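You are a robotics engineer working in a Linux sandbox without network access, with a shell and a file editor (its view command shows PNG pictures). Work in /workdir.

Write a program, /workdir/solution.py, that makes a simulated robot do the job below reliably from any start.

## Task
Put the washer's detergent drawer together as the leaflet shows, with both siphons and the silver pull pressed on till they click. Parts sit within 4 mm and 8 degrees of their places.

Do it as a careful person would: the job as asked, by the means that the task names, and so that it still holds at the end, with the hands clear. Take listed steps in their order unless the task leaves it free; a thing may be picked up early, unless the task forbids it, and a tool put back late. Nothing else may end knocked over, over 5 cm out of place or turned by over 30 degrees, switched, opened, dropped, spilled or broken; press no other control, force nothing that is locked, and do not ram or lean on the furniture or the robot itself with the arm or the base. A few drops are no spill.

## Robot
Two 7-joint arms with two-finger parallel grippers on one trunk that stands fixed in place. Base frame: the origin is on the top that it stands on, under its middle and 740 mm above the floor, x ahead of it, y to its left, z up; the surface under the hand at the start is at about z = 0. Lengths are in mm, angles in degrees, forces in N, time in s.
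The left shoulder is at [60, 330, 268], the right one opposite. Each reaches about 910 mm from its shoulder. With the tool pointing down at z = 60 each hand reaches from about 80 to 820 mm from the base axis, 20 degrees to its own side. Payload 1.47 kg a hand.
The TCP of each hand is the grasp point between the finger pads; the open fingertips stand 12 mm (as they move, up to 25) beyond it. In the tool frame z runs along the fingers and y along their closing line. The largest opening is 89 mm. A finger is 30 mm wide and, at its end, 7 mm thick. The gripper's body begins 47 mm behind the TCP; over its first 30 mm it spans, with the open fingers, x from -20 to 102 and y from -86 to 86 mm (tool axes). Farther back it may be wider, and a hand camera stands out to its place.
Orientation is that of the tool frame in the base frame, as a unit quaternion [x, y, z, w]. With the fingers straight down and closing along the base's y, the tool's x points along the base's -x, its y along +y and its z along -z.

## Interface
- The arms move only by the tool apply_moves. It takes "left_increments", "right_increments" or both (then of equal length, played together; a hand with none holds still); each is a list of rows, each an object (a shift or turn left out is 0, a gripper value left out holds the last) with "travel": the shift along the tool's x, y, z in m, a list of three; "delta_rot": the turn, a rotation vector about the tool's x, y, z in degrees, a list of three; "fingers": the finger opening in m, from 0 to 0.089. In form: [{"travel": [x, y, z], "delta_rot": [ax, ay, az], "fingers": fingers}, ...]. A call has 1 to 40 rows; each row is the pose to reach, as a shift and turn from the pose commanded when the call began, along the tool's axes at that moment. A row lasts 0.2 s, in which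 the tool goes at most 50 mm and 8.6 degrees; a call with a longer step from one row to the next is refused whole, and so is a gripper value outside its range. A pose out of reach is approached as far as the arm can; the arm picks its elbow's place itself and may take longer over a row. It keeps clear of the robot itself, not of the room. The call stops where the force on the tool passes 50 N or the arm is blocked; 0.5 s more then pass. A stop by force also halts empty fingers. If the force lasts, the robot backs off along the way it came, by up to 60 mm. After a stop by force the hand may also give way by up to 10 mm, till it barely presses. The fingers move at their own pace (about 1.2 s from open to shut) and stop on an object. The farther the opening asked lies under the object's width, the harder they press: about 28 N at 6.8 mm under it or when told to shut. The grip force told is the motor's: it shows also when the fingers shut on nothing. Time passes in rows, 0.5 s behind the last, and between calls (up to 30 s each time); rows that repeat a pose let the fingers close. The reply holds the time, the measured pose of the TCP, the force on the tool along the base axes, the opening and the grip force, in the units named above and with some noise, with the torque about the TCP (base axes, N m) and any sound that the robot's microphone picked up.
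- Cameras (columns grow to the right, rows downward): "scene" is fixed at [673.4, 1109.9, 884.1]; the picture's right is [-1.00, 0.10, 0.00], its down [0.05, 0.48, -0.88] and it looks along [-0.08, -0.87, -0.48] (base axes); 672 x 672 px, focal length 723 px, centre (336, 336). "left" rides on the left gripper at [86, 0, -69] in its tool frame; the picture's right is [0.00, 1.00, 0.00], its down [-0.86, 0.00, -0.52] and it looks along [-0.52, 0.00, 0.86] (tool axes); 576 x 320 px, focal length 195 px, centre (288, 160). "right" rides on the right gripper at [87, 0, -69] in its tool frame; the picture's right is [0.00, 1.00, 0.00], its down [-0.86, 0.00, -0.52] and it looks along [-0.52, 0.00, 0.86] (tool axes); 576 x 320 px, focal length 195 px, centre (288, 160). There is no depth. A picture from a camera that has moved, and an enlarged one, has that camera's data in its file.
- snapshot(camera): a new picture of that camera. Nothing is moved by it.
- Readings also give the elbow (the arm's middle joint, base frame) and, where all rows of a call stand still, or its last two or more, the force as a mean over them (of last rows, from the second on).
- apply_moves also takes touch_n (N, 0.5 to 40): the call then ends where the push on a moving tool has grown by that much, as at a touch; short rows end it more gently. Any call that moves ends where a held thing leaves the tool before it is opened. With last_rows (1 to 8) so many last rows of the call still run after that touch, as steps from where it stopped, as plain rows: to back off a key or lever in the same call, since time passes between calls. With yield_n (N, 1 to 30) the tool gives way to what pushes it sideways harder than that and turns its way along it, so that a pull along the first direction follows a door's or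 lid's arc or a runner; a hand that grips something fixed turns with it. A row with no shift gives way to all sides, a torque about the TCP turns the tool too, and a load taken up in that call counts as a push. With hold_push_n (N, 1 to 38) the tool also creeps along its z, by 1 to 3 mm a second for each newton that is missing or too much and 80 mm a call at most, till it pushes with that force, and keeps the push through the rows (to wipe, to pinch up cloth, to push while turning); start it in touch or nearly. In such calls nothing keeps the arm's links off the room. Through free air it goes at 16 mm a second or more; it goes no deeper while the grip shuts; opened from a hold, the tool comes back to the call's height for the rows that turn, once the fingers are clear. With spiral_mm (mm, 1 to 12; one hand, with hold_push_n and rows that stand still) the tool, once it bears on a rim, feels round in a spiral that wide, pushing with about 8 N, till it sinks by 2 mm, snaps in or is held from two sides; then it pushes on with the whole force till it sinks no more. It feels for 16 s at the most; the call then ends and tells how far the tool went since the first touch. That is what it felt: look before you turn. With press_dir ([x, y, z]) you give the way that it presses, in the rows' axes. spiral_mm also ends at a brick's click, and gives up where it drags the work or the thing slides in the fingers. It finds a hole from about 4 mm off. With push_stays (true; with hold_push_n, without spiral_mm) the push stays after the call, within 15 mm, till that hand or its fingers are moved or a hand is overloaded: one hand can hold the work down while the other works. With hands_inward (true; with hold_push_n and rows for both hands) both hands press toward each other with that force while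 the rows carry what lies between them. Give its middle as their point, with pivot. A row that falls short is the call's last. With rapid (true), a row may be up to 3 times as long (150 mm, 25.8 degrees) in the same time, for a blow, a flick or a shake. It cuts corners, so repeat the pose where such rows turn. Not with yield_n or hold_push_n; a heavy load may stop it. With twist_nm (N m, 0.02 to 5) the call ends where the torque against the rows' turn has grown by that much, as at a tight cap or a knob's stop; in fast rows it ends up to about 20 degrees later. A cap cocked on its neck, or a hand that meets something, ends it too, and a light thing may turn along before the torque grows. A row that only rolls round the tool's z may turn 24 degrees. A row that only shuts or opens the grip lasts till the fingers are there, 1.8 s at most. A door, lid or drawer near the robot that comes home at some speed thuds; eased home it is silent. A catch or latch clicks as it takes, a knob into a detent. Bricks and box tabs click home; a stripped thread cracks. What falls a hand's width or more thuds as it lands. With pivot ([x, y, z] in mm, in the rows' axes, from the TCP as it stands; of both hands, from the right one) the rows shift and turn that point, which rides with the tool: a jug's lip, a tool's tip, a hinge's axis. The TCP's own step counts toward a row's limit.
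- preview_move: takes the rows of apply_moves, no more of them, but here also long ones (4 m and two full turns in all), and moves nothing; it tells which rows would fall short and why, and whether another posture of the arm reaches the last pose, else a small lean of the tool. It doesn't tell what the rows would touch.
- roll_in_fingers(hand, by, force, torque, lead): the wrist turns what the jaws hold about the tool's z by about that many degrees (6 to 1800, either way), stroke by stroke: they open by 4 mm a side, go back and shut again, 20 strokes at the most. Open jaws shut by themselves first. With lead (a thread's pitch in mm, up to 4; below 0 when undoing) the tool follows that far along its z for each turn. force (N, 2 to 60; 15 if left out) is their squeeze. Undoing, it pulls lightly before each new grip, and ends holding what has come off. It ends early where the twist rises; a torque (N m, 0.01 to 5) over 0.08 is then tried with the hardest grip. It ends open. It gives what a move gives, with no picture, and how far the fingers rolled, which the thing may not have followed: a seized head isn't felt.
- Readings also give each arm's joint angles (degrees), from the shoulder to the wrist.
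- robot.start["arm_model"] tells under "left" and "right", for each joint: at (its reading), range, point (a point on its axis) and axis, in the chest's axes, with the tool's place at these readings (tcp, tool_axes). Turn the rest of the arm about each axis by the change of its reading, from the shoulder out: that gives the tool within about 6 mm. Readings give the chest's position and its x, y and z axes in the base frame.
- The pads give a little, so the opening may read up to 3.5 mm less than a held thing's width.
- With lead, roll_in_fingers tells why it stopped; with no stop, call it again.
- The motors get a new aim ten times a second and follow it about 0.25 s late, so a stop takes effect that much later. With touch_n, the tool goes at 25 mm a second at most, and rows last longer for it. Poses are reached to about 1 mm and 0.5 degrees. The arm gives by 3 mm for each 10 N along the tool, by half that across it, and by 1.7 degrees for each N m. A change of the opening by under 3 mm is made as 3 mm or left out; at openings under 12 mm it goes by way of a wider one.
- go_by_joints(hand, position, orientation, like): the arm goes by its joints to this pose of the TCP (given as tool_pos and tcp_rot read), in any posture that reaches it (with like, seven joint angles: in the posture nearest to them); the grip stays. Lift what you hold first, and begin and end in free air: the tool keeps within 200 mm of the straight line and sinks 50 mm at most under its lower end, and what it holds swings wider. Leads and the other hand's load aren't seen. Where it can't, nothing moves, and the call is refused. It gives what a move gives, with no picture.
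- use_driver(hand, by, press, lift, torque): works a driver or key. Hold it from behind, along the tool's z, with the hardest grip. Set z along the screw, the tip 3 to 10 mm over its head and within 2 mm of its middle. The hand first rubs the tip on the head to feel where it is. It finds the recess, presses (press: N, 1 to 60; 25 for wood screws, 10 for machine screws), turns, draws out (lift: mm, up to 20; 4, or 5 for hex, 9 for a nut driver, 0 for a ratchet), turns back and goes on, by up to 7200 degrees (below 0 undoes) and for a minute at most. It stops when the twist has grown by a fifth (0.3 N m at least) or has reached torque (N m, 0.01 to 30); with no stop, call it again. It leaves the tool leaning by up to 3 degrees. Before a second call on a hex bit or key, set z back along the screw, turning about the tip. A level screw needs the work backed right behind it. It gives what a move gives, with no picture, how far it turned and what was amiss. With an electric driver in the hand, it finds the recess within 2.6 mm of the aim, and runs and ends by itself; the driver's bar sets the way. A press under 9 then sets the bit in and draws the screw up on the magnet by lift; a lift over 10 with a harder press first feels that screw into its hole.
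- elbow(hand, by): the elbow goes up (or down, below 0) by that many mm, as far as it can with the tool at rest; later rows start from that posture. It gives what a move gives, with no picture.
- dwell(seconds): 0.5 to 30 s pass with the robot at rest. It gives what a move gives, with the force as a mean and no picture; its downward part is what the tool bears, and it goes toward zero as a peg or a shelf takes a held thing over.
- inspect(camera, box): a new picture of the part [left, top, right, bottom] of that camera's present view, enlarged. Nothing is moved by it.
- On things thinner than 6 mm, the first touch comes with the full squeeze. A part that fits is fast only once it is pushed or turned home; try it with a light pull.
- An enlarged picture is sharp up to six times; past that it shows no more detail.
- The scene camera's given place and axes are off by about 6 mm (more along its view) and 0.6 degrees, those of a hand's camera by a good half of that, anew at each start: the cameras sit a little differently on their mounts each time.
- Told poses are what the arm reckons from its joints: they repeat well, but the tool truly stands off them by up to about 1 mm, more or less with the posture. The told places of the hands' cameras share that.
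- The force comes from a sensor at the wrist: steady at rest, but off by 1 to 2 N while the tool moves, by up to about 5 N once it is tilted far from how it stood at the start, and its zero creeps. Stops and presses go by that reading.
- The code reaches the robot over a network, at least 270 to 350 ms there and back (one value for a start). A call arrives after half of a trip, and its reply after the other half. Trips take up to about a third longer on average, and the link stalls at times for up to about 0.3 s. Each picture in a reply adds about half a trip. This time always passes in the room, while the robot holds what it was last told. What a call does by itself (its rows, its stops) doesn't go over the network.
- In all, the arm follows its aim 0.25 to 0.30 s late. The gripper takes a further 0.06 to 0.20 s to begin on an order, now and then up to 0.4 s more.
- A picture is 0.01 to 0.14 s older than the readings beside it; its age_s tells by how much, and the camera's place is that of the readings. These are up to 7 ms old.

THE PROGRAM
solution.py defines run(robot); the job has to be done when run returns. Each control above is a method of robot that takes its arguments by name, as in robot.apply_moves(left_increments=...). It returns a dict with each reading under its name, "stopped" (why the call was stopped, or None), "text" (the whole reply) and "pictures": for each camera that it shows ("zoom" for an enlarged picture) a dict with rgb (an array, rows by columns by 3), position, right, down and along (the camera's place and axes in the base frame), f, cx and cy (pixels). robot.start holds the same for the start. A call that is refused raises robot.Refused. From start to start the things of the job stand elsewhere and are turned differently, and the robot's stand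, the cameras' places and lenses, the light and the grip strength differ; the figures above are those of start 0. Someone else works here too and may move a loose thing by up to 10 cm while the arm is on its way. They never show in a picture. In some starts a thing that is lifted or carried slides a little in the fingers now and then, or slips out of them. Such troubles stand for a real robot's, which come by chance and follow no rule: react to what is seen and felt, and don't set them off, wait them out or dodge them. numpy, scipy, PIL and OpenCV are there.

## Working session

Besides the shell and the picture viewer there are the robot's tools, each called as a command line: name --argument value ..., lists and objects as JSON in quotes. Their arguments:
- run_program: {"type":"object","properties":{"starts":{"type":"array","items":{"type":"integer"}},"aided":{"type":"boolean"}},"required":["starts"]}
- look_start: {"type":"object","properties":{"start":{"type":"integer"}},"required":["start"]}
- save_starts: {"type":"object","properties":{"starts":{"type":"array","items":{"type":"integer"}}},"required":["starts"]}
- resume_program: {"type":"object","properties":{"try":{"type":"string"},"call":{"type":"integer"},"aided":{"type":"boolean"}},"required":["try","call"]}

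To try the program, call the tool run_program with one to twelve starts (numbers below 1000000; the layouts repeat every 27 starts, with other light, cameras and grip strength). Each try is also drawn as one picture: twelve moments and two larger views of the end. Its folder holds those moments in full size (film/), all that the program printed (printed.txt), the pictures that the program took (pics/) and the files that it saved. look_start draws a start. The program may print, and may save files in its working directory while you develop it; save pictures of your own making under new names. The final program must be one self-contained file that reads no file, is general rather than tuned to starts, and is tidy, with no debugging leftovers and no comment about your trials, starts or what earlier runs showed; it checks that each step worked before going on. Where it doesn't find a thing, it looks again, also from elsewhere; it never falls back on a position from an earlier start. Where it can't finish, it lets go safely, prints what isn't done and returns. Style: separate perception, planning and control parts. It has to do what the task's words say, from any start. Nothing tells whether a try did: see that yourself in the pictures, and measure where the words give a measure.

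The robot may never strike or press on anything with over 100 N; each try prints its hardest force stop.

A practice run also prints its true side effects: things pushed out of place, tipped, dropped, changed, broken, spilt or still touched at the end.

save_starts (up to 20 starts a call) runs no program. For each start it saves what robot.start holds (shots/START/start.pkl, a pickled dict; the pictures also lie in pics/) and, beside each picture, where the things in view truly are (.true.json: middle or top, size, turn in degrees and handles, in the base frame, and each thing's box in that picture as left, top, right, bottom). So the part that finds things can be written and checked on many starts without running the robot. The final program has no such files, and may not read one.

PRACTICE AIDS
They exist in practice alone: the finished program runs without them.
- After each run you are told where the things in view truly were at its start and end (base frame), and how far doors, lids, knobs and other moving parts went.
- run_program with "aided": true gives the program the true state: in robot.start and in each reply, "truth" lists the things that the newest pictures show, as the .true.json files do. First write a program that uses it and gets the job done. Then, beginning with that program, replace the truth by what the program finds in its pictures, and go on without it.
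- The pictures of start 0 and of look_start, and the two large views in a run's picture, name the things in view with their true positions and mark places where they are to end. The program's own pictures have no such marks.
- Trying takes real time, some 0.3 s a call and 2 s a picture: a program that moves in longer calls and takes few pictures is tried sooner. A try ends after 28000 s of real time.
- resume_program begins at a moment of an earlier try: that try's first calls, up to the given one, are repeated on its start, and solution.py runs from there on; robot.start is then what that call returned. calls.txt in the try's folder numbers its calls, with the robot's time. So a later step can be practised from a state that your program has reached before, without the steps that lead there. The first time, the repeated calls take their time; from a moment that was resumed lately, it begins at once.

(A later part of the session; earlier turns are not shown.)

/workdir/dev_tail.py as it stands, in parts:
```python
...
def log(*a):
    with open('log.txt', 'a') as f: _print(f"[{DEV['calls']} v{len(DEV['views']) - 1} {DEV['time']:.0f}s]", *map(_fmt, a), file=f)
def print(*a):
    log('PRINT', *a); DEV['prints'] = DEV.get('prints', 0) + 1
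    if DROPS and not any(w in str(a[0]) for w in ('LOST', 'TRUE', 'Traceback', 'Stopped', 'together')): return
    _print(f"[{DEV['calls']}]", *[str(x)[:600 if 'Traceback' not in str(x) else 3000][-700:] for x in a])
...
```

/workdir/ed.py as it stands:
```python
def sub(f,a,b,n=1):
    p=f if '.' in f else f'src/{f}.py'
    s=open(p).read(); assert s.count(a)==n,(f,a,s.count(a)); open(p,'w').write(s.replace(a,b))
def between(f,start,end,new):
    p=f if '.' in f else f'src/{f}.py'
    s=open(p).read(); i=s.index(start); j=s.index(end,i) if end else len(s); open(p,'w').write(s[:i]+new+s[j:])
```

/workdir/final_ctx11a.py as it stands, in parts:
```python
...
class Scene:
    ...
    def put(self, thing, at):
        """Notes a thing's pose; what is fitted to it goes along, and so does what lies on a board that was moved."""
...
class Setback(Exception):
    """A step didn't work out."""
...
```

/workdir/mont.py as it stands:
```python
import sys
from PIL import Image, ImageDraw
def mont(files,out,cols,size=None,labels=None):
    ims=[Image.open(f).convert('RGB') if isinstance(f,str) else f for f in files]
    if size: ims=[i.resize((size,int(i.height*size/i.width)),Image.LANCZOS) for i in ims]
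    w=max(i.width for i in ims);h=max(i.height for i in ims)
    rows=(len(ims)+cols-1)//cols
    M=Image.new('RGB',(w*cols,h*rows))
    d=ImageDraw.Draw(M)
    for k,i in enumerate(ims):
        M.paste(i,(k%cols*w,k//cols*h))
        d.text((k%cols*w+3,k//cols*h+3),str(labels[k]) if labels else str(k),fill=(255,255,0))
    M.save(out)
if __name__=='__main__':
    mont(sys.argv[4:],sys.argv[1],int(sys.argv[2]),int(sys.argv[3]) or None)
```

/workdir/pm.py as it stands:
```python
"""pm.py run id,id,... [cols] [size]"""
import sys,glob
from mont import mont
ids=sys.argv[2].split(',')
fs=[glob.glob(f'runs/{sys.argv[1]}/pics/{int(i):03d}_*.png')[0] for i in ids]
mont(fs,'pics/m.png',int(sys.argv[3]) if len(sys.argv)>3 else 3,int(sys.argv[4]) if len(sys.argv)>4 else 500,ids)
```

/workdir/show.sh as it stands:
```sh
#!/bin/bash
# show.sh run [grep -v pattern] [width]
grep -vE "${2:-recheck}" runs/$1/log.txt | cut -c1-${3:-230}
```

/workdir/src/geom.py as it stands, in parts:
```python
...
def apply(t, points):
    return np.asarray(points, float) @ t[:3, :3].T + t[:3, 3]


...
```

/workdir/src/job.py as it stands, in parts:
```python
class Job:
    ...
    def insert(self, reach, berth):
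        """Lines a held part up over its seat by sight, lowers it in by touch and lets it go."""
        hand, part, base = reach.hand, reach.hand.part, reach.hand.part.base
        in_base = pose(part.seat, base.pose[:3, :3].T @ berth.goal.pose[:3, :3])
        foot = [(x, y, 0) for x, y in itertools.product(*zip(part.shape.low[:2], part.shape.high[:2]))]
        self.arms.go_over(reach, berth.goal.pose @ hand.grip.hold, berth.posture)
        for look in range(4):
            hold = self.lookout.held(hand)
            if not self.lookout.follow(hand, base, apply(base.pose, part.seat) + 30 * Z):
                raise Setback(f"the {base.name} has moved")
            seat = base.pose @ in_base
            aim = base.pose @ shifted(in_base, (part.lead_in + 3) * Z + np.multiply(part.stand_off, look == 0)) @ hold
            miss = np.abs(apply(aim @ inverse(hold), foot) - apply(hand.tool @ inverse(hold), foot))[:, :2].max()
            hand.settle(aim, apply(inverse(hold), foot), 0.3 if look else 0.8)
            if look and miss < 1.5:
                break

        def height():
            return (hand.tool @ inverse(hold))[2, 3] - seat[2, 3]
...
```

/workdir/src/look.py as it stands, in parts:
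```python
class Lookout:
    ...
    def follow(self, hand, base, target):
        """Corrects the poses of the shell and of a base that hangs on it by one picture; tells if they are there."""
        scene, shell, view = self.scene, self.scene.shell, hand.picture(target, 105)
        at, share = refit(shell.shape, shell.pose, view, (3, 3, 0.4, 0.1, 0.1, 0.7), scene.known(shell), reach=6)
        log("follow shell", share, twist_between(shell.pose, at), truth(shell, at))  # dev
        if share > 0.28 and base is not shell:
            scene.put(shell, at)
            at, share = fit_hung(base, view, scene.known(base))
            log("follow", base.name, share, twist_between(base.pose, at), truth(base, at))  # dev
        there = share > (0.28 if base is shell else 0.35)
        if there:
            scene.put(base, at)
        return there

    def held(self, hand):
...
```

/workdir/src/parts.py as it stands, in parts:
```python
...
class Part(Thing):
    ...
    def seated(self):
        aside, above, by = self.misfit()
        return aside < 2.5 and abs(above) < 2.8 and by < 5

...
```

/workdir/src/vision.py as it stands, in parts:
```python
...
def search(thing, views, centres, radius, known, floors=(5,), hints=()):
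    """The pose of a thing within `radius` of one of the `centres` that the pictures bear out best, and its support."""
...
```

```bash
cd /workdir && ./show.sh 035_start1022 'recheck|settled|SOUND' 200 | sed -n '/CHECKPOINT silver/,$p' | head -120; for r in 1011 1015; do echo == $r; ./show.sh 035_start$r 'recheck|settled|SOUND' 200 | tail -n 16; done
```

```text
[557 v188 990s] CHECKPOINT silver pull real 986s
[563 v191 1003s] find silver pull 38 0.77 [2.28 2.28 2.28 2.28] |T d=[ 2. -0.9 0.4] tilt 8/9 dyaw -0.4
[565 v193 1003s] plan right to seat cost 5.0 grip 0.4 w32 pick tilt 4 camup True open 48 c1.8 | place tilt 7 open 48 drop 0 c2.5
[569 v194 1015s] in view 111.00
[569 v194 1015s] confirm silver pull 0.75 [-0.01 0.12 0.29 -0.05 0.04 -0.06] |T d=[ 2. -0.8 0.7] tilt 8/9 dyaw -0.5
[570 v194 1019s] down [ 0.47 0.1 -0.59 0.11 0.08 -0.02]
[571 v194 1020s] shut 31.90 [ 0.3 -0.4 0.5]
[573 v195 1022s] held 0.77 31.90 [-0.23 -0.17 0.36 -0.07 -0.65 0.34] |T d=[ 1.4 -1.3 0.4] tilt 8/9 dyaw 0.1
[577 v195 1029s] DROP silver pull lift [-246.41 -164.57 133.4 ]
[577 v195 1029s] PRINT The silver pull: dev drop.
[584 v198 1038s] find silver pull 38 0.72 [2.34 2.34 2.34 2.34] |T d=[ 1.3 -0.8 0.4] tilt 180/180 dyaw -0.2
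[586 v200 1038s] MOVED shell 0.26 518.50 |T d=[0.7 0.1 0. ] tilt 0/0 dyaw -0.4
[592 v203 1054s] find shell 130 0.78 [2.25 2.25 1.18 1.10] |T d=[0.8 0.6 0. ] tilt 0/0 dyaw -0.4
[594 v205 1054s] plan right PASS cost 17.1 grip 2.4 w22 pick tilt 0 open 38 c1.9 skims False
[598 v206 1073s] in view 172.00
[598 v206 1073s] confirm silver pull 0.85 [-0.62 0.07 0.14 0.04 -0.07 -0. ] |T d=[ 0.7 -0.7 0.5] tilt 180/180 dyaw -0.2
[599 v206 1076s] down [-0.17 -0.35 0.21 0.25 0.21 0.07]
[600 v206 1078s] shut 22.10 [ 0.3 -0.4 0.6]
[602 v207 1080s] held 0.80 22.10 [-0. -0.2 0.21 0.12 0.02 0.17] |T d=[ 0.8 -0.6 1.1] tilt 180/180 dyaw -0.4
[602 v207 1080s] meeting [475.2 -21.94 201.58] [-0.04 1. -0.05] [-0.04 -1. -0.05] 31.60 7.50 12.68
[609 v208 1091s] held 0.78 22.10 [-0.33 -0.36 -0.14 0.09 -0.55 -0.42] |T d=[ 1.3 -1.1 -0.1] tilt 93/93 dyaw -1.0
[613 v209 1102s] offered silver pull 0.75 [-0.87 0.54 -0.82 0.34 0.42 -0.27] |T d=[ 0.5 -0.6 -0.8] tilt 92/93 dyaw -1.9
[615 v209 1107s] over [ 0.7 0.33 -0.05 0.02 0.27 0.04] [-0.2 0.5 0.8]
[616 v209 1109s] shut 31.90 [0.1 0.7 0.8]
[619 v210 1114s] held 0.74 31.90 [ 0.67 0.52 0.15 0.04 0.61 -0.12] |T d=[0.1 0. 0.4] tilt 93/93 dyaw -1.3
[626 v211 1128s] held 0.68 31.90 [ 0.25 -0.42 0.15 0.11 -0.01 0.5 ] |T d=[-0.7 0.2 -0.1] tilt 1/2 dyaw 0.0
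[627 v212 1128s] follow shell 0.54 [-0.82 -0.32 -0.03 0.01 -0.01 0.05] |T d=[-0. 0.3 -0. ] tilt 0/0 dyaw -0.4
[627 v212 1128s] follow front panel 0.34 [ 0.24 0.4 0.01 -0. 0.01 -0.34] |T d=[ 0.4 0.4 -0. ] tilt 2/2 dyaw -0.8
[627 v212 1128s] PRINT The silver pull: the front panel has moved.
[645 v215 1166s] find shell 130 0.75 [2.14 2.14 1.28 1.24] |T d=[0.9 0.4 0. ] tilt 0/0 dyaw -0.4
[655 v220 1188s] find front panel 38 0.76 [2.52 2.52 2.52 2.52] |T d=[ 1. -0.1 0. ] tilt 1/2 dyaw -0.5
[655 v220 1188s] mark front panel [18.4 15.05]
[658 v223 1188s] held 0.72 31.90 [-0.94 0.52 1.69 0.05 -0.49 0.34] |T d=[-0.7 -0.8 -1.1] tilt 7/9 dyaw -0.4
[668 v224 1210s] held 0.57 31.90 [ 0.92 0.08 3.24 -0.18 0.16 0.1 ] |T d=[ 0.2 -0.2 1.1] tilt 1/1 dyaw 0.5
[669 v225 1210s] follow shell 0.52 [-0.79 0.15 -0.1 0.01 -0.01 -0.07] |T d=[ 0.1 0.5 -0.1] tilt 0/0 dyaw -0.5
[669 v225 1210s] follow front panel 0.34 [ 0.51 0.51 -0.02 -0. 0. -0.08] |T d=[ 0.7 0.4 -0.1] tilt 1/2 dyaw -0.7
[669 v225 1210s] PRINT The silver pull: the front panel has moved.
[687 v228 1250s] find shell 130 0.75 [2.16 2.16 1.27 1.25] |T d=[0.9 0.2 0. ] tilt 0/0 dyaw -0.4
[697 v233 1272s] find front panel 38 0.77 [2.54 2.54 2.54 2.54] |T d=[ 0.9 -0. 0.5] tilt 1/2 dyaw -0.5
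[697 v233 1272s] mark front panel [18.65 15.32]
[700 v236 1272s] held 0.68 31.90 [-0.19 0.11 -0.3 -0.09 -0.67 0.36] |T d=[-0.8 0.9 0.8] tilt 7/7 dyaw -0.4
[710 v237 1295s] held 0.60 31.90 [ 0.96 0.76 1.11 -0.06 -0.34 -0.2 ] |T d=[0.6 0.9 3.4] tilt 1/2 dyaw 0.7
[711 v238 1295s] follow shell 0.53 [-0.65 0.42 -0.09 0.01 -0.01 0. ] |T d=[ 0.3 0.6 -0.1] tilt 0/0 dyaw -0.4
[711 v238 1295s] follow front panel 0.34 [ 0.25 0.24 0.01 -0. 0.01 -0.32] |T d=[0.5 0.6 0.4] tilt 1/2 dyaw -0.8
[711 v238 1295s] PRINT The silver pull: the front panel has moved.
[711 v238 1295s] PRINT LOST silver pull [642.00 -88.00 103.00]
[716 v239 1304s] held 0.66 31.90 [ 0.48 -0.46 5.61 -0.09 -0.13 0.61] |T d=[-0.1 0.2 -1.2] tilt 0/2 dyaw -0.8
[719 v239 1317s] set down [-0.75 0.23 -0.35 -0.15 -0.24 0.13] [-0.5 0.3 0.6]
[733 v243 1342s] find shell 20 0.71 [2.02 2.02 1.05 0.65] |T d=[0.7 0.3 0. ] tilt 0/0 dyaw -0.4
[733 v243 1342s] FINAL pink siphon True 0.77 [0.49 -0.18 1.85]
[733 v243 1342s] FINAL blue siphon True 0.67 [0.34 0.02 1.09]
[733 v243 1342s] FINAL release catch True 0.70 [0.50 -0.03 0.97]
[733 v243 1342s] FINAL orange flap True 0.77 [0.13 -0.02 0.96]
[733 v243 1342s] FINAL teal flap True 0.79 [0.49 0.03 1.48]
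[733 v243 1342s] FINAL dark sieve True 0.72 [1.40 -0.20 1.42]
[733 v243 1342s] FINAL slotted cover True 0.68 [0.14 0.14 0.82]
[733 v243 1342s] FINAL gel cup True 0.70 [0.29 0.84 0.34]
[733 v243 1342s] FINAL front panel True 0.71 [1.73 0.61 0.16]
[733 v243 1342s] FINAL silver pull False 0.74 [297.37 -42.34 2.03]
[735 v243 1352s] PRINT Not fitted: silver pull.
[735 v243 1352s] PRINT TRUE worst 299.6 mm silver pull, 2 deg; off: [silver pull] real 1313s
[735 v243 1352s] END real 1313s
== 1011
[597 v196 1110s] glance silver pull 0.76 [-0.46 0.23 2.26 -0.02 -0.2 -0.06] |T d=[-0.5 0.5 2.3] tilt 1/2 dyaw -0.0
[597 v196 1110s] CHECK silver pull True [0.59 2.27 0.21]
[607 v200 1129s] find shell 20 0.65 [1.82 1.82 1.01 0.58] |T d=[ 0.2 -0.7 0. ] tilt 0/0 dyaw -0.0
[607 v200 1129s] FINAL pink siphon True 0.71 [0.28 -0.39 1.02]
[607 v200 1129s] FINAL blue siphon True 0.69 [0.27 0.28 0.58]
[607 v200 1129s] FINAL release catch True 0.70 [0.81 0.26 1.58]
[607 v200 1129s] FINAL orange flap True 0.72 [0.70 0.51 1.52]
[607 v200 1129s] FINAL teal flap True 0.74 [0.38 0.51 0.73]
[607 v200 1129s] FINAL dark sieve True 0.64 [0.43 -0.87 0.78]
[607 v200 1129s] FINAL slotted cover False 0.71 [0.79 3.40 1.13]
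[607 v200 1129s] FINAL gel cup True 0.68 [0.51 1.50 0.33]
[607 v200 1129s] FINAL front panel True 0.65 [1.16 0.48 0.95]
[607 v200 1129s] FINAL silver pull True 0.71 [0.38 -0.20 1.70]
[608 v200 1136s] PRINT Not fitted: slotted cover.
[608 v200 1136s] PRINT TRUE worst 2.0 mm silver pull, 2 deg; off: [] real 1140s
[608 v200 1136s] END real 1140s
== 1015
[522 v175 995s] glance silver pull 0.73 [-0.01 0.06 -0.2 -0.57 0.36 -0.14] |T d=[1.3 0.3 0.1] tilt 0/2 dyaw -0.1
[522 v175 995s] CHECK silver pull True [0.32 -0.05 1.91]
[535 v179 1022s] find shell 20 0.66 [1.92 1.92 0.97 0.56] |T d=[1.2 0.3 0. ] tilt 0/0 dyaw 0.2
[535 v179 1022s] FINAL pink siphon True 0.75 [0.13 0.13 0.63]
[535 v179 1022s] FINAL blue siphon True 0.68 [0.30 0.46 1.12]
[535 v179 1022s] FINAL release catch True 0.74 [0.56 1.05 0.72]
[535 v179 1022s] FINAL orange flap True 0.72 [0.48 0.27 0.28]
[535 v179 1022s] FINAL teal flap True 0.75 [0.92 0.91 1.01]
[535 v179 1022s] FINAL dark sieve True 0.71 [1.32 -0.30 0.92]
[535 v179 1022s] FINAL slotted cover True 0.75 [0.18 0.43 0.54]
[535 v179 1022s] FINAL gel cup True 0.77 [0.80 0.95 0.96]
[535 v179 1022s] FINAL front panel False 0.65 [2.59 -0.62 0.69]
[535 v179 1022s] FINAL silver pull True 0.81 [0.67 0.84 0.81]
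[537 v179 1029s] PRINT Not fitted: front panel.
[537 v179 1029s] PRINT TRUE worst 1.9 mm silver pull, 2 deg; off: [] real 1102s
[537 v179 1029s] END real 1102s
```

```bash
cd /workdir && python - <<'EOF'
import re,glob,collections,numpy as np
S=collections.defaultdict(list)
for f in sorted(glob.glob('runs/0[23]*/log.txt')):
    for l in open(f):
        m=re.search(r'\] (follow shell|follow front panel|glance .*?|confirm .*?|offered .*?) (\d\.\d\d) \[.*?\] \|T d=\[(.*?)\]',l)
        if m:
            k=m[1] if m[1].startswith('follow') else m[1].split()[0]
            S[k].append((float(m[2]),float(np.linalg.norm(np.array(m[3].split(),float))),f[5:-8],m[1]))
for k,v in S.items():
    v.sort(); good=[x for x in v if x[1]<3.5]; bad=[x for x in v if x[1]>=3.5]
    print(k,len(good),'low good:',[(x[0],round(x[1],1),x[2][:3]+x[2][9:]) for x in good[:9]])
    print('   bad',len(bad),[(x[0],round(x[1])) for x in bad[-14:]])
EOF
python pm.py 035_start1022 $(ls runs/035_start1022/pics | grep png | awk -F_ '$1>690 && $1<790 {print $1+0}' | tr '\n' ',' | sed 's/,$//') 5 400
```

```text
glance 842 low good: [(0.0, 1.3, '02247'), (0.37, 3.1, '02251'), (0.4, 2.6, '02114'), (0.44, 2.0, '02226'), (0.55, 1.4, '0351011'), (0.56, 3.3, '02114'), (0.57, 2.8, '025105'), (0.59, 1.3, '02447'), (0.59, 1.6, '02136')]
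   bad 50 [(0.8, 4), (0.8, 4), (0.8, 4), (0.8, 5), (0.81, 4), (0.81, 4), (0.81, 4), (0.81, 5), (0.81, 6), (0.83, 4), (0.83, 4), (0.83, 4), (0.83, 4), (0.83, 5)]
follow shell 1672 low good: [(0.0, 1.3, '02136'), (0.34, 0.8, '0281003'), (0.35, 0.8, '0281003'), (0.36, 0.9, '0281003'), (0.37, 0.9, '02627'), (0.37, 1.0, '02627'), (0.39, 0.8, '0351019'), (0.41, 0.8, '02474'), (0.41, 1.9, '025118')]
   bad 23 [(0.66, 4), (0.67, 6), (0.68, 4), (0.68, 4), (0.72, 5), (0.72, 5), (0.74, 5), (0.75, 5), (0.75, 5), (0.76, 5), (0.77, 4), (0.77, 4), (0.77, 5), (0.79, 4)]
follow front panel 159 low good: [(0.12, 1.4, '02636'), (0.15, 1.8, '02636'), (0.21, 0.7, '02636'), (0.3, 1.4, '02540'), (0.34, 0.6, '0351022'), (0.34, 0.8, '0351022'), (0.34, 0.9, '0351022'), (0.37, 1.1, '02116'), (0.39, 1.2, '02116')]
   bad 12 [(0.03, 5), (0.03, 5), (0.04, 1111), (0.06, 5), (0.12, 882), (0.49, 4), (0.51, 5), (0.54, 5), (0.58, 4), (0.63, 4), (0.71, 4), (0.78, 4)]
confirm 484 low good: [(0.51, 3.3, '02627'), (0.52, 2.1, '02633'), (0.57, 1.2, '02636'), (0.57, 2.4, '02629'), (0.6, 1.6, '0281008'), (0.61, 1.3, '02636'), (0.61, 2.4, '02627'), (0.62, 0.5, '025118'), (0.62, 0.9, '02587')]
   bad 9 [(0.05, 80), (0.08, 98), (0.12, 99), (0.18, 1110), (0.19, 30), (0.28, 227), (0.44, 7), (0.66, 6), (0.89, 6)]
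offered 61 low good: [(0.58, 0.7, '02646'), (0.65, 1.5, '02644'), (0.67, 1.3, '0351022'), (0.7, 1.8, '02598'), (0.7, 2.9, '02641'), (0.72, 0.6, '0351024'), (0.72, 1.2, '02551'), (0.72, 1.4, '02636'), (0.72, 1.6, '02627')]
   bad 1 [(0.58, 7)]
```

View /workdir/pics/m.png

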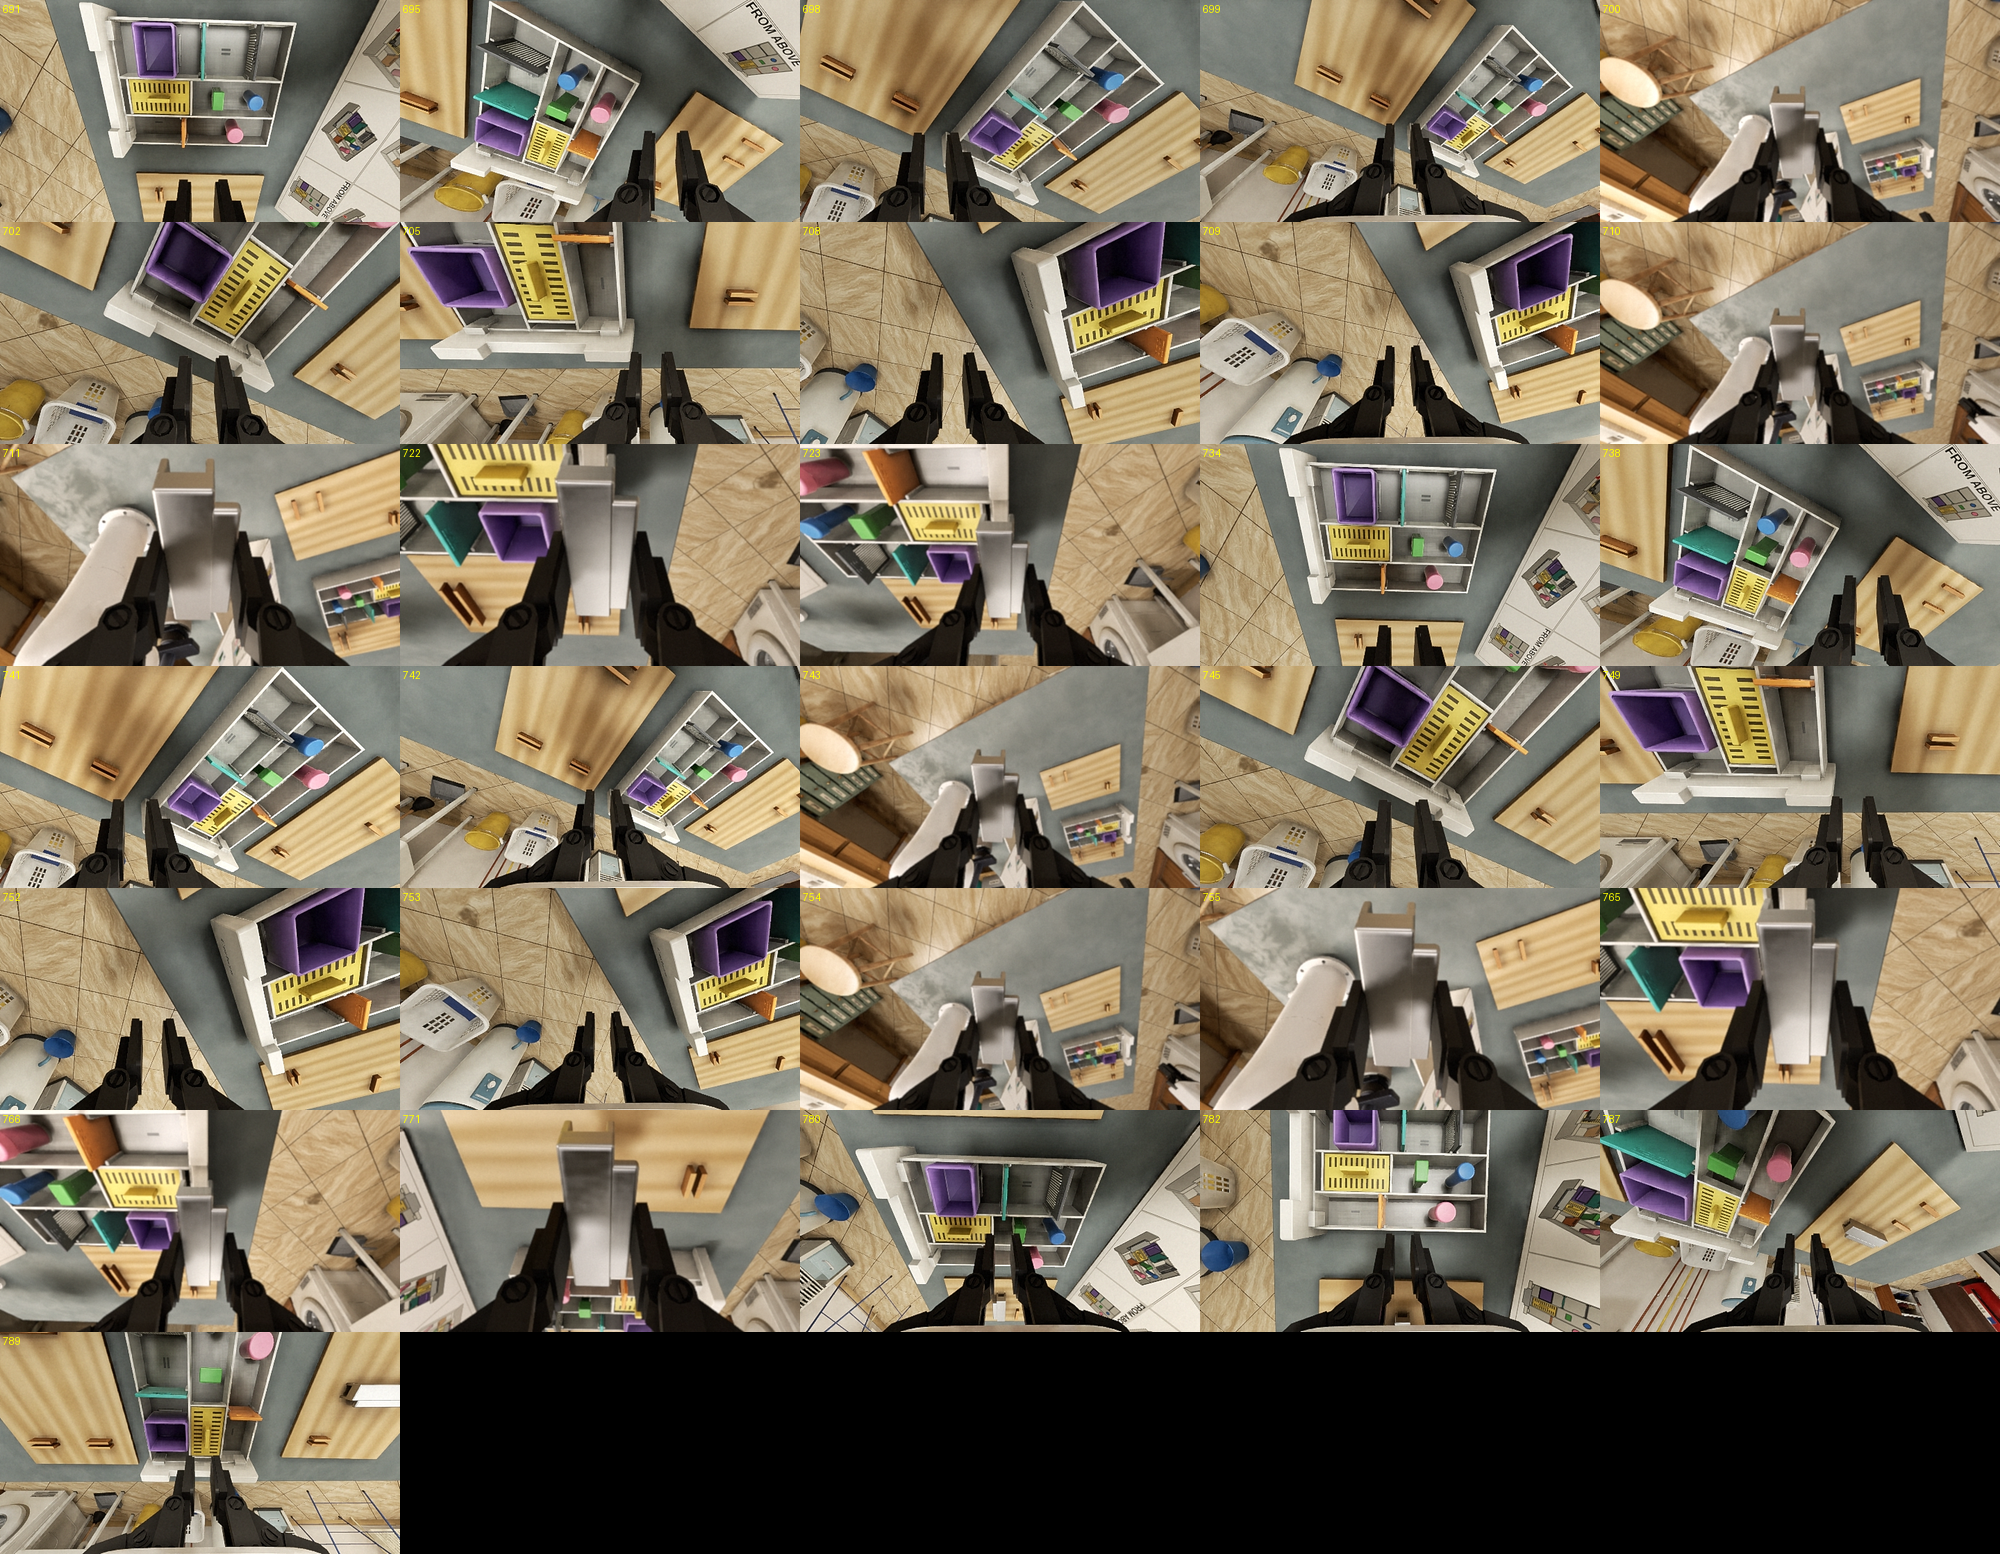

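```bash
cd /workdir && export OMP_NUM_THREADS=1 OPENBLAS_NUM_THREADS=1 && python - <<'EOF'
exec(open('ed.py').read())
sub('look','''        there = share > (0.28 if base is shell else 0.35)
        if there:
            scene.put(base, at)
        return there
''','''        if share > 0.28:
            scene.put(base, at)
        return share > 0.28
''')
sub('job','''            if not self.lookout.follow(hand, base, apply(base.pose, part.seat) + 30 * Z):
                raise Setback(f"the {base.name} has moved")
''','''            there = self.lookout.follow(hand, base, apply(base.pose, part.seat) + 30 * Z)
            if not there and hand.grip.mishaps < 2:  # after that it has been found anew, and is only hidden from here
                raise Setback(f"the {base.name} has moved")
''')
sub('parts','return aside < 2.5 and abs(above) < 2.8 and by < 5','return aside < 2.9 and abs(above) < 2.8 and by < 5')
EOF
for r in 1019 1004 1011 1015 1024 1022; do echo == $r; ./show.sh 035_start$r 'recheck|settled|SOUND' 170 | grep -E -A4 'DROP|PRINT' | grep -E 'DROP|PRINT|find|plan|MOVED' | head -24; done
```

```text
== 1019
[305 v97 608s] DROP dark sieve near [-49.88 69.76 89.91]
[305 v97 608s] PRINT The dark sieve: dev drop.
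[314 v100 621s] find dark sieve 38 0.80 [2.62 2.62 2.62 2.62] |T d=[ 0. -0.3 -1. ] tilt 1/0 dyaw 0.1
[322 v105 634s] find shell 130 0.64 [2.08 2.08 1.33 1.12] |T d=[-0. -0.1 -0. ] tilt 0/0 dyaw 0.0
[468 v155 885s] DROP silver pull lift [ 33.81 370.16 133.74]
[468 v155 885s] PRINT The silver pull: dev drop.
[475 v158 896s] find silver pull 38 0.76 [2.51 2.50 2.50 2.50] |T d=[ 0.8 0.6 -0.4] tilt 175/175 dyaw -0.6
[477 v160 896s] MOVED shell 0.20 58.50 |T d=[ 0.9 -0.4 -0.1] tilt 0/0 dyaw 0.2
[483 v163 910s] find shell 130 0.64 [1.88 1.88 1.08 1.03] |T d=[ 0.1 -0.1 -0. ] tilt 0/0 dyaw 0.2
[485 v165 910s] plan left PASS cost 16.1 grip 2.5 w22 pick tilt 3 open 38 c1.8 skims False
[490 v165 942s] PRINT The silver pull: the arm finds no way there.
[498 v168 957s] find silver pull 38 0.73 [2.32 2.31 2.30 2.26] |T d=[0.6 0.2 0.1] tilt 175/175 dyaw -0.6
[500 v170 957s] MOVED shell 0.29 83.50 |T d=[ 0.1 -0.1 -0. ] tilt 0/0 dyaw 0.2
[508 v173 977s] find shell 130 0.66 [1.87 1.87 1.03 0.96] |T d=[ 0.6 -0.1 -0. ] tilt 0/0 dyaw 0.1
[510 v175 977s] plan left PASS cost 16.7 grip 2.9 w22 pick tilt 18 open 38 c1.6 skims False
[581 v191 1131s] PRINT The drawer is put together.
[581 v191 1131s] PRINT TRUE worst 2.3 mm silver pull, 2 deg; off: [] real 1163s
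== 1004
[314 v95 654s] DROP dark sieve swing [ 65.31 57.39 133.57]
[314 v95 654s] PRINT The dark sieve: dev drop.
[321 v98 664s] find dark sieve 38 0.59 [1.41 1.39 1.39 1.39] |T d=[ 1.9 254.7 2.8] tilt 7/179 dyaw -1.9
[328 v101 677s] find dark sieve 170 0.68 [1.77 1.77 1.70 1.67] |T d=[88.7 17.9 -8.4] tilt 7/179 dyaw -3.8
[334 v104 688s] find dark sieve 38 0.41 [1.50 1.46 1.46 1.45] |T d=[103.9 13. -4.7] tilt 84/179 dyaw -74.5
[580 v187 1148s] DROP silver pull near [ -0.97 -128.67 104.34]
[580 v187 1148s] PRINT The silver pull: dev drop.
[580 v187 1148s] find silver pull 38 0 [2.21 2.20 2.20 2.20] 
[580 v187 1148s] find silver pull 170 0 [2.21 2.20 2.20 2.20] 
[580 v187 1148s] find silver pull 38 0 [2.21 2.20 2.20 2.20] 
[602 v196 1194s] find silver pull 280 0.25 [1.13 1.07 1.06 1.06] |T d=[ 2.9 -240.6 -52.1] tilt 58/2 dyaw -1.7
[644 v214 1320s] PRINT The silver pull: the silver pull isn't to be seen.
[644 v214 1320s] find silver pull 38 0 [1.06 1.03 1.03 1.01] 
[644 v214 1320s] find silver pull 170 0 [1.06 1.03 1.03 1.01] 
[644 v214 1320s] find silver pull 38 0 [1.06 1.03 1.03 1.01] 
[665 v223 1366s] find silver pull 280 0.25 [1.12 1.11 1.11 1.10] |T d=[ 3.2 -241. -51.4] tilt 56/2 dyaw -1.6
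[714 v244 1516s] PRINT The silver pull: it is no longer there.
[723 v247 1529s] find silver pull 38 0.71 [1.53 1.53 1.53 1.53] |T d=[1.9 1.5 2.8] tilt 3/2 dyaw -0.0
[731 v252 1542s] find shell 130 0.64 [1.83 1.83 1.28 0.93] |T d=[-0.3 0.7 0. ] tilt 0/0 dyaw 0.1
[754 v261 1583s] PRINT The drawer is put together.
[754 v261 1583s] PRINT TRUE worst 1.6 mm silver pull, 2 deg; off: [] real 1609s
== 1011
[308 v105 592s] DROP dark sieve lift [-289. -38.36 135.76]
[308 v105 592s] PRINT The dark sieve: dev drop.
[315 v108 601s] find dark sieve 38 0.87 [2.58 2.58 2.58 2.58] |T d=[-0.3 0.6 -1. ] tilt 4/4 dyaw 0.4
[317 v110 601s] plan right to seat cost 3.0 grip 0.4 w4 pick tilt 4 camup False open 20 c1.4 | place tilt 0 open 20 drop 0 c1.2
[536 v179 993s] DROP silver pull lift [-255.28 35. 128.62]
[536 v179 993s] PRINT The silver pull: dev drop.
[543 v182 1004s] find silver pull 38 0.78 [2.53 2.53 2.53 2.53] |T d=[-0.7 0.1 -0.8] tilt 88/90 dyaw 0.1
[545 v184 1004s] plan right PASS cost 14.2 grip 1.6 w22 pick tilt 7 open 38 c0.9 skims False
[608 v200 1136s] PRINT Not fitted: slotted cover.
[608 v200 1136s] PRINT TRUE worst 2.0 mm silver pull, 2 deg; off: [] real 1140s
== 1015
[318 v102 652s] DROP dark sieve over [-49.4 70.11 132.74]
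[318 v102 652s] PRINT The dark sieve: dev drop.
[328 v105 668s] find dark sieve 38 0.81 [2.60 2.60 2.44 2.38] |T d=[ 1.1 0.5 -0.2] tilt 1/0 dyaw 0.4
[330 v107 668s] MOVED slotted cover 0.27 51.50 |T d=[0.6 0.2 1.1] tilt 2/0 dyaw -0.3
[330 v107 668s] find slotted cover 130 0.44 [1.11 1.10 1.05 0.98] |T d=[35.3 12. -8.8] tilt 143/0 dyaw 60.1
[492 v162 945s] DROP silver pull near [ -0.6 -127.39 105.28]
[492 v162 945s] PRINT The silver pull: dev drop.
[502 v165 961s] find silver pull 38 0.77 [2.40 2.40 2.40 2.39] |T d=[0.6 0.6 0.2] tilt 1/2 dyaw 0.1
[510 v170 976s] find shell 130 0.69 [1.91 1.91 1.41 1.02] |T d=[1.2 0.7 0. ] tilt 0/0 dyaw 0.3
[537 v179 1029s] PRINT Not fitted: front panel.
[537 v179 1029s] PRINT TRUE worst 1.9 mm silver pull, 2 deg; off: [] real 1102s
== 1024
[311 v98 671s] DROP dark sieve swing [ 43.3 -278.12 135.04]
[311 v98 671s] PRINT The dark sieve: dev drop.
[319 v101 683s] find dark sieve 38 0.69 [2.04 2.03 2.03 2.02] |T d=[-1.5 0.3 -0.3] tilt 91/90 dyaw -0.2
[321 v103 683s] plan right PASS cost 18.8 grip 7.1 w62 pick tilt 6 open 78 c1.7 skims True
[535 v170 1081s] DROP silver pull swing [ 13.94 -155.42 128.39]
[535 v170 1081s] PRINT The silver pull: dev drop.
[542 v173 1089s] find silver pull 38 0.90 [2.50 2.50 2.50 2.50] |T d=[-2.2 0.3 0.5] tilt 89/90 dyaw -0.3
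[544 v175 1089s] plan right PASS cost 31.5 grip 13.9 w80 pick tilt 1 open 89 c6.7 skims False
[607 v191 1218s] PRINT The drawer is put together.
[607 v191 1218s] PRINT TRUE worst 1.3 mm dark sieve, 2 deg; off: [] real 1245s
== 1022
[295 v95 549s] DROP dark sieve swing [-251.28 -73.63 153.44]
[295 v95 549s] PRINT The dark sieve: dev drop.
[303 v98 559s] find dark sieve 38 0.76 [2.41 2.41 2.41 2.41] |T d=[ 0.9 -0.1 -0.2] tilt 92/90 dyaw -0.6
[305 v100 559s] plan right PASS cost 17.9 grip 7.1 w62 pick tilt 6 open 78 c1.2 skims True
[475 v158 854s] PRINT The front panel: the lift was stopped in row 6 (right hand): the held thing left the tool; the commanded pose is now the measured one.
[483 v161 866s] find front panel 38 0.73 [2.22 2.22 2.22 2.21] |T d=[ 1. -1. -0.1] tilt 0/0 dyaw 0.1
[485 v163 866s] MOVED shell 0.26 532.00 |T d=[1.9 0.1 0. ] tilt 0/0 dyaw -0.2
[493 v166 885s] find shell 130 0.75 [2.18 2.18 1.28 1.22] |T d=[1.8 0.2 0. ] tilt 0/0 dyaw -0.2
[577 v195 1029s] DROP silver pull lift [-246.41 -164.57 133.4 ]
[577 v195 1029s] PRINT The silver pull: dev drop.
[584 v198 1038s] find silver pull 38 0.72 [2.34 2.34 2.34 2.34] |T d=[ 1.3 -0.8 0.4] tilt 180/180 dyaw -0.2
[586 v200 1038s] MOVED shell 0.26 518.50 |T d=[0.7 0.1 0. ] tilt 0/0 dyaw -0.4
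[592 v203 1054s] find shell 130 0.78 [2.25 2.25 1.18 1.10] |T d=[0.8 0.6 0. ] tilt 0/0 dyaw -0.4
[594 v205 1054s] plan right PASS cost 17.1 grip 2.4 w22 pick tilt 0 open 38 c1.9 skims False
[627 v212 1128s] PRINT The silver pull: the front panel has moved.
[645 v215 1166s] find shell 130 0.75 [2.14 2.14 1.28 1.24] |T d=[0.9 0.4 0. ] tilt 0/0 dyaw -0.4
[655 v220 1188s] find front panel 38 0.76 [2.52 2.52 2.52 2.52] |T d=[ 1. -0.1 0. ] tilt 1/2 dyaw -0.5
[669 v225 1210s] PRINT The silver pull: the front panel has moved.
[687 v228 1250s] find shell 130 0.75 [2.16 2.16 1.27 1.25] |T d=[0.9 0.2 0. ] tilt 0/0 dyaw -0.4
[697 v233 1272s] find front panel 38 0.77 [2.54 2.54 2.54 2.54] |T d=[ 0.9 -0. 0.5] tilt 1/2 dyaw -0.5
[711 v238 1295s] PRINT The silver pull: the front panel has moved.
[711 v238 1295s] PRINT LOST silver pull [642.00 -88.00 103.00]
[733 v243 1342s] find shell 20 0.71 [2.02 2.02 1.05 0.65] |T d=[0.7 0.3 0. ] tilt 0/0 dyaw -0.4
[735 v243 1352s] PRINT Not fitted: silver pull.
```

```bash
cd /workdir; ls; wc -l src/*; cat build.py; cat ed.py
```

```text
base.py
build.py
cadfit.py
cal13.pkl
cal8.pkl
cal8b.pkl
cal9.pkl
collect_tail.py
dev.py
dev_tail.py
e1.py
e2.py
e3.py
e4.py
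e5.py
e6.py
e7.py
e8.py
ed.py
endpics.py
f_new.txt
f_old.txt
final_ctx11a.py
h0.txt
h1.txt
mkset.py
mont.py
o0.txt
o1.txt
o2.txt
odd.sh
off.py
pics
plan_new1.txt
pm.py
poses13_0.pkl
poses13_17.pkl
poses13_2.pkl
poses13_20.pkl
rp.py
runs
s0.txt
s1.txt
seg.sh
sets
shots
show.sh
solution.py
src
src_ctx10a
src_ctx10b
src_ctx11a
src_ctx3
src_ctx4
src_ctx5
src_ctx6
src_ctx7a
src_ctx8a
src_ctx9a
src_ctx9b
start0
t1.py
t10.py
t11.py
t12.py
t13.py
t14.py
t15.py
t16.py
t17.py
t18.py
t19.py
t2.py
t20.py
t21.py
t22.py
t23.py
t24.py
t24b.py
t25.py
t26.py
t27.py
t28.py
t29.py
t3.py
t30.py
t31.py
t32.py
t33.py
t34.py
t35.py
t36.py
t37.py
t38.py
t39.py
t4.py
t40.py
t41.py
t42.py
t43.py
t44.py
t45.py
t46.py
t47.py
t48.py
t49.py
t5.py
t50.py
t51.py
t52.py
t53.py
t54.py
t55.py
t56.py
t57.py
t58.py
t58b.py
t59.py
t6.py
t60.py
t60b.py
t61.py
t62.py
t63.py
t64.py
t65.py
t66.py
t67.py
t68.py
t69.py
t7.py
t70.py
t71.py
t72.py
t73.py
t8.py
t9.py
tab.py
tidy1.py
tr.py
v1.py
v2.py
ver30.py
   212 src/geom.py
   402 src/grasp.py
   206 src/hand.py
   324 src/job.py
    89 src/kin.py
   229 src/look.py
   265 src/parts.py
   178 src/room.py
   126 src/scene.py
   498 src/vision.py
  2529 total
"""build.py final | dev [stop_at] [state.pkl]"""
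import os,sys,base64,re,zlib
src=''.join(open(f'/workdir/src/{f}.py').read() for f in 'geom parts vision scene kin room grasp hand look job'.split())
if sys.argv[1]=='final':
    src=''.join(l for l in src.splitlines(True) if not l.rstrip().endswith('# dev')).replace(' as e:',':')
else:
    stop=sys.argv[2] if len(sys.argv)>2 and sys.argv[2]!='-' else ''
    res=base64.b64encode(zlib.compress(open(sys.argv[3],'rb').read())).decode() if len(sys.argv)>3 else ''
    src+=open('/workdir/dev_tail.py').read().replace("pickle.loads(__import__('base64').b64decode(RESUME))","pickle.loads(__import__('zlib').decompress(__import__('base64').b64decode(RESUME)))")+f'STOP_AT={stop!r}\nRESUME={res!r}\nDROPS={os.environ.get("DROPS","")!r}\nSEED={os.environ.get("SEED",0)}\n'
    if os.environ.get('DROPS'): src=src.replace('for _ in range(20):','for _ in range(11):').replace('or 6 in setbacks','or 3 in setbacks').replace('        for _ in range(3):\n            for part in parts','        for _ in range(1):\n            for part in parts')
compile(src,'solution.py','exec'); open('/workdir/solution.py','w').write(src); print(len(src.splitlines()),'lines')
def sub(f,a,b,n=1):
    p=f if '.' in f else f'src/{f}.py'
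    s=open(p).read(); assert s.count(a)==n,(f,a,s.count(a)); open(p,'w').write(s.replace(a,b))
def between(f,start,end,new):
    p=f if '.' in f else f'src/{f}.py'
    s=open(p).read(); i=s.index(start); j=s.index(end,i) if end else len(s); open(p,'w').write(s[:i]+new+s[j:])
```

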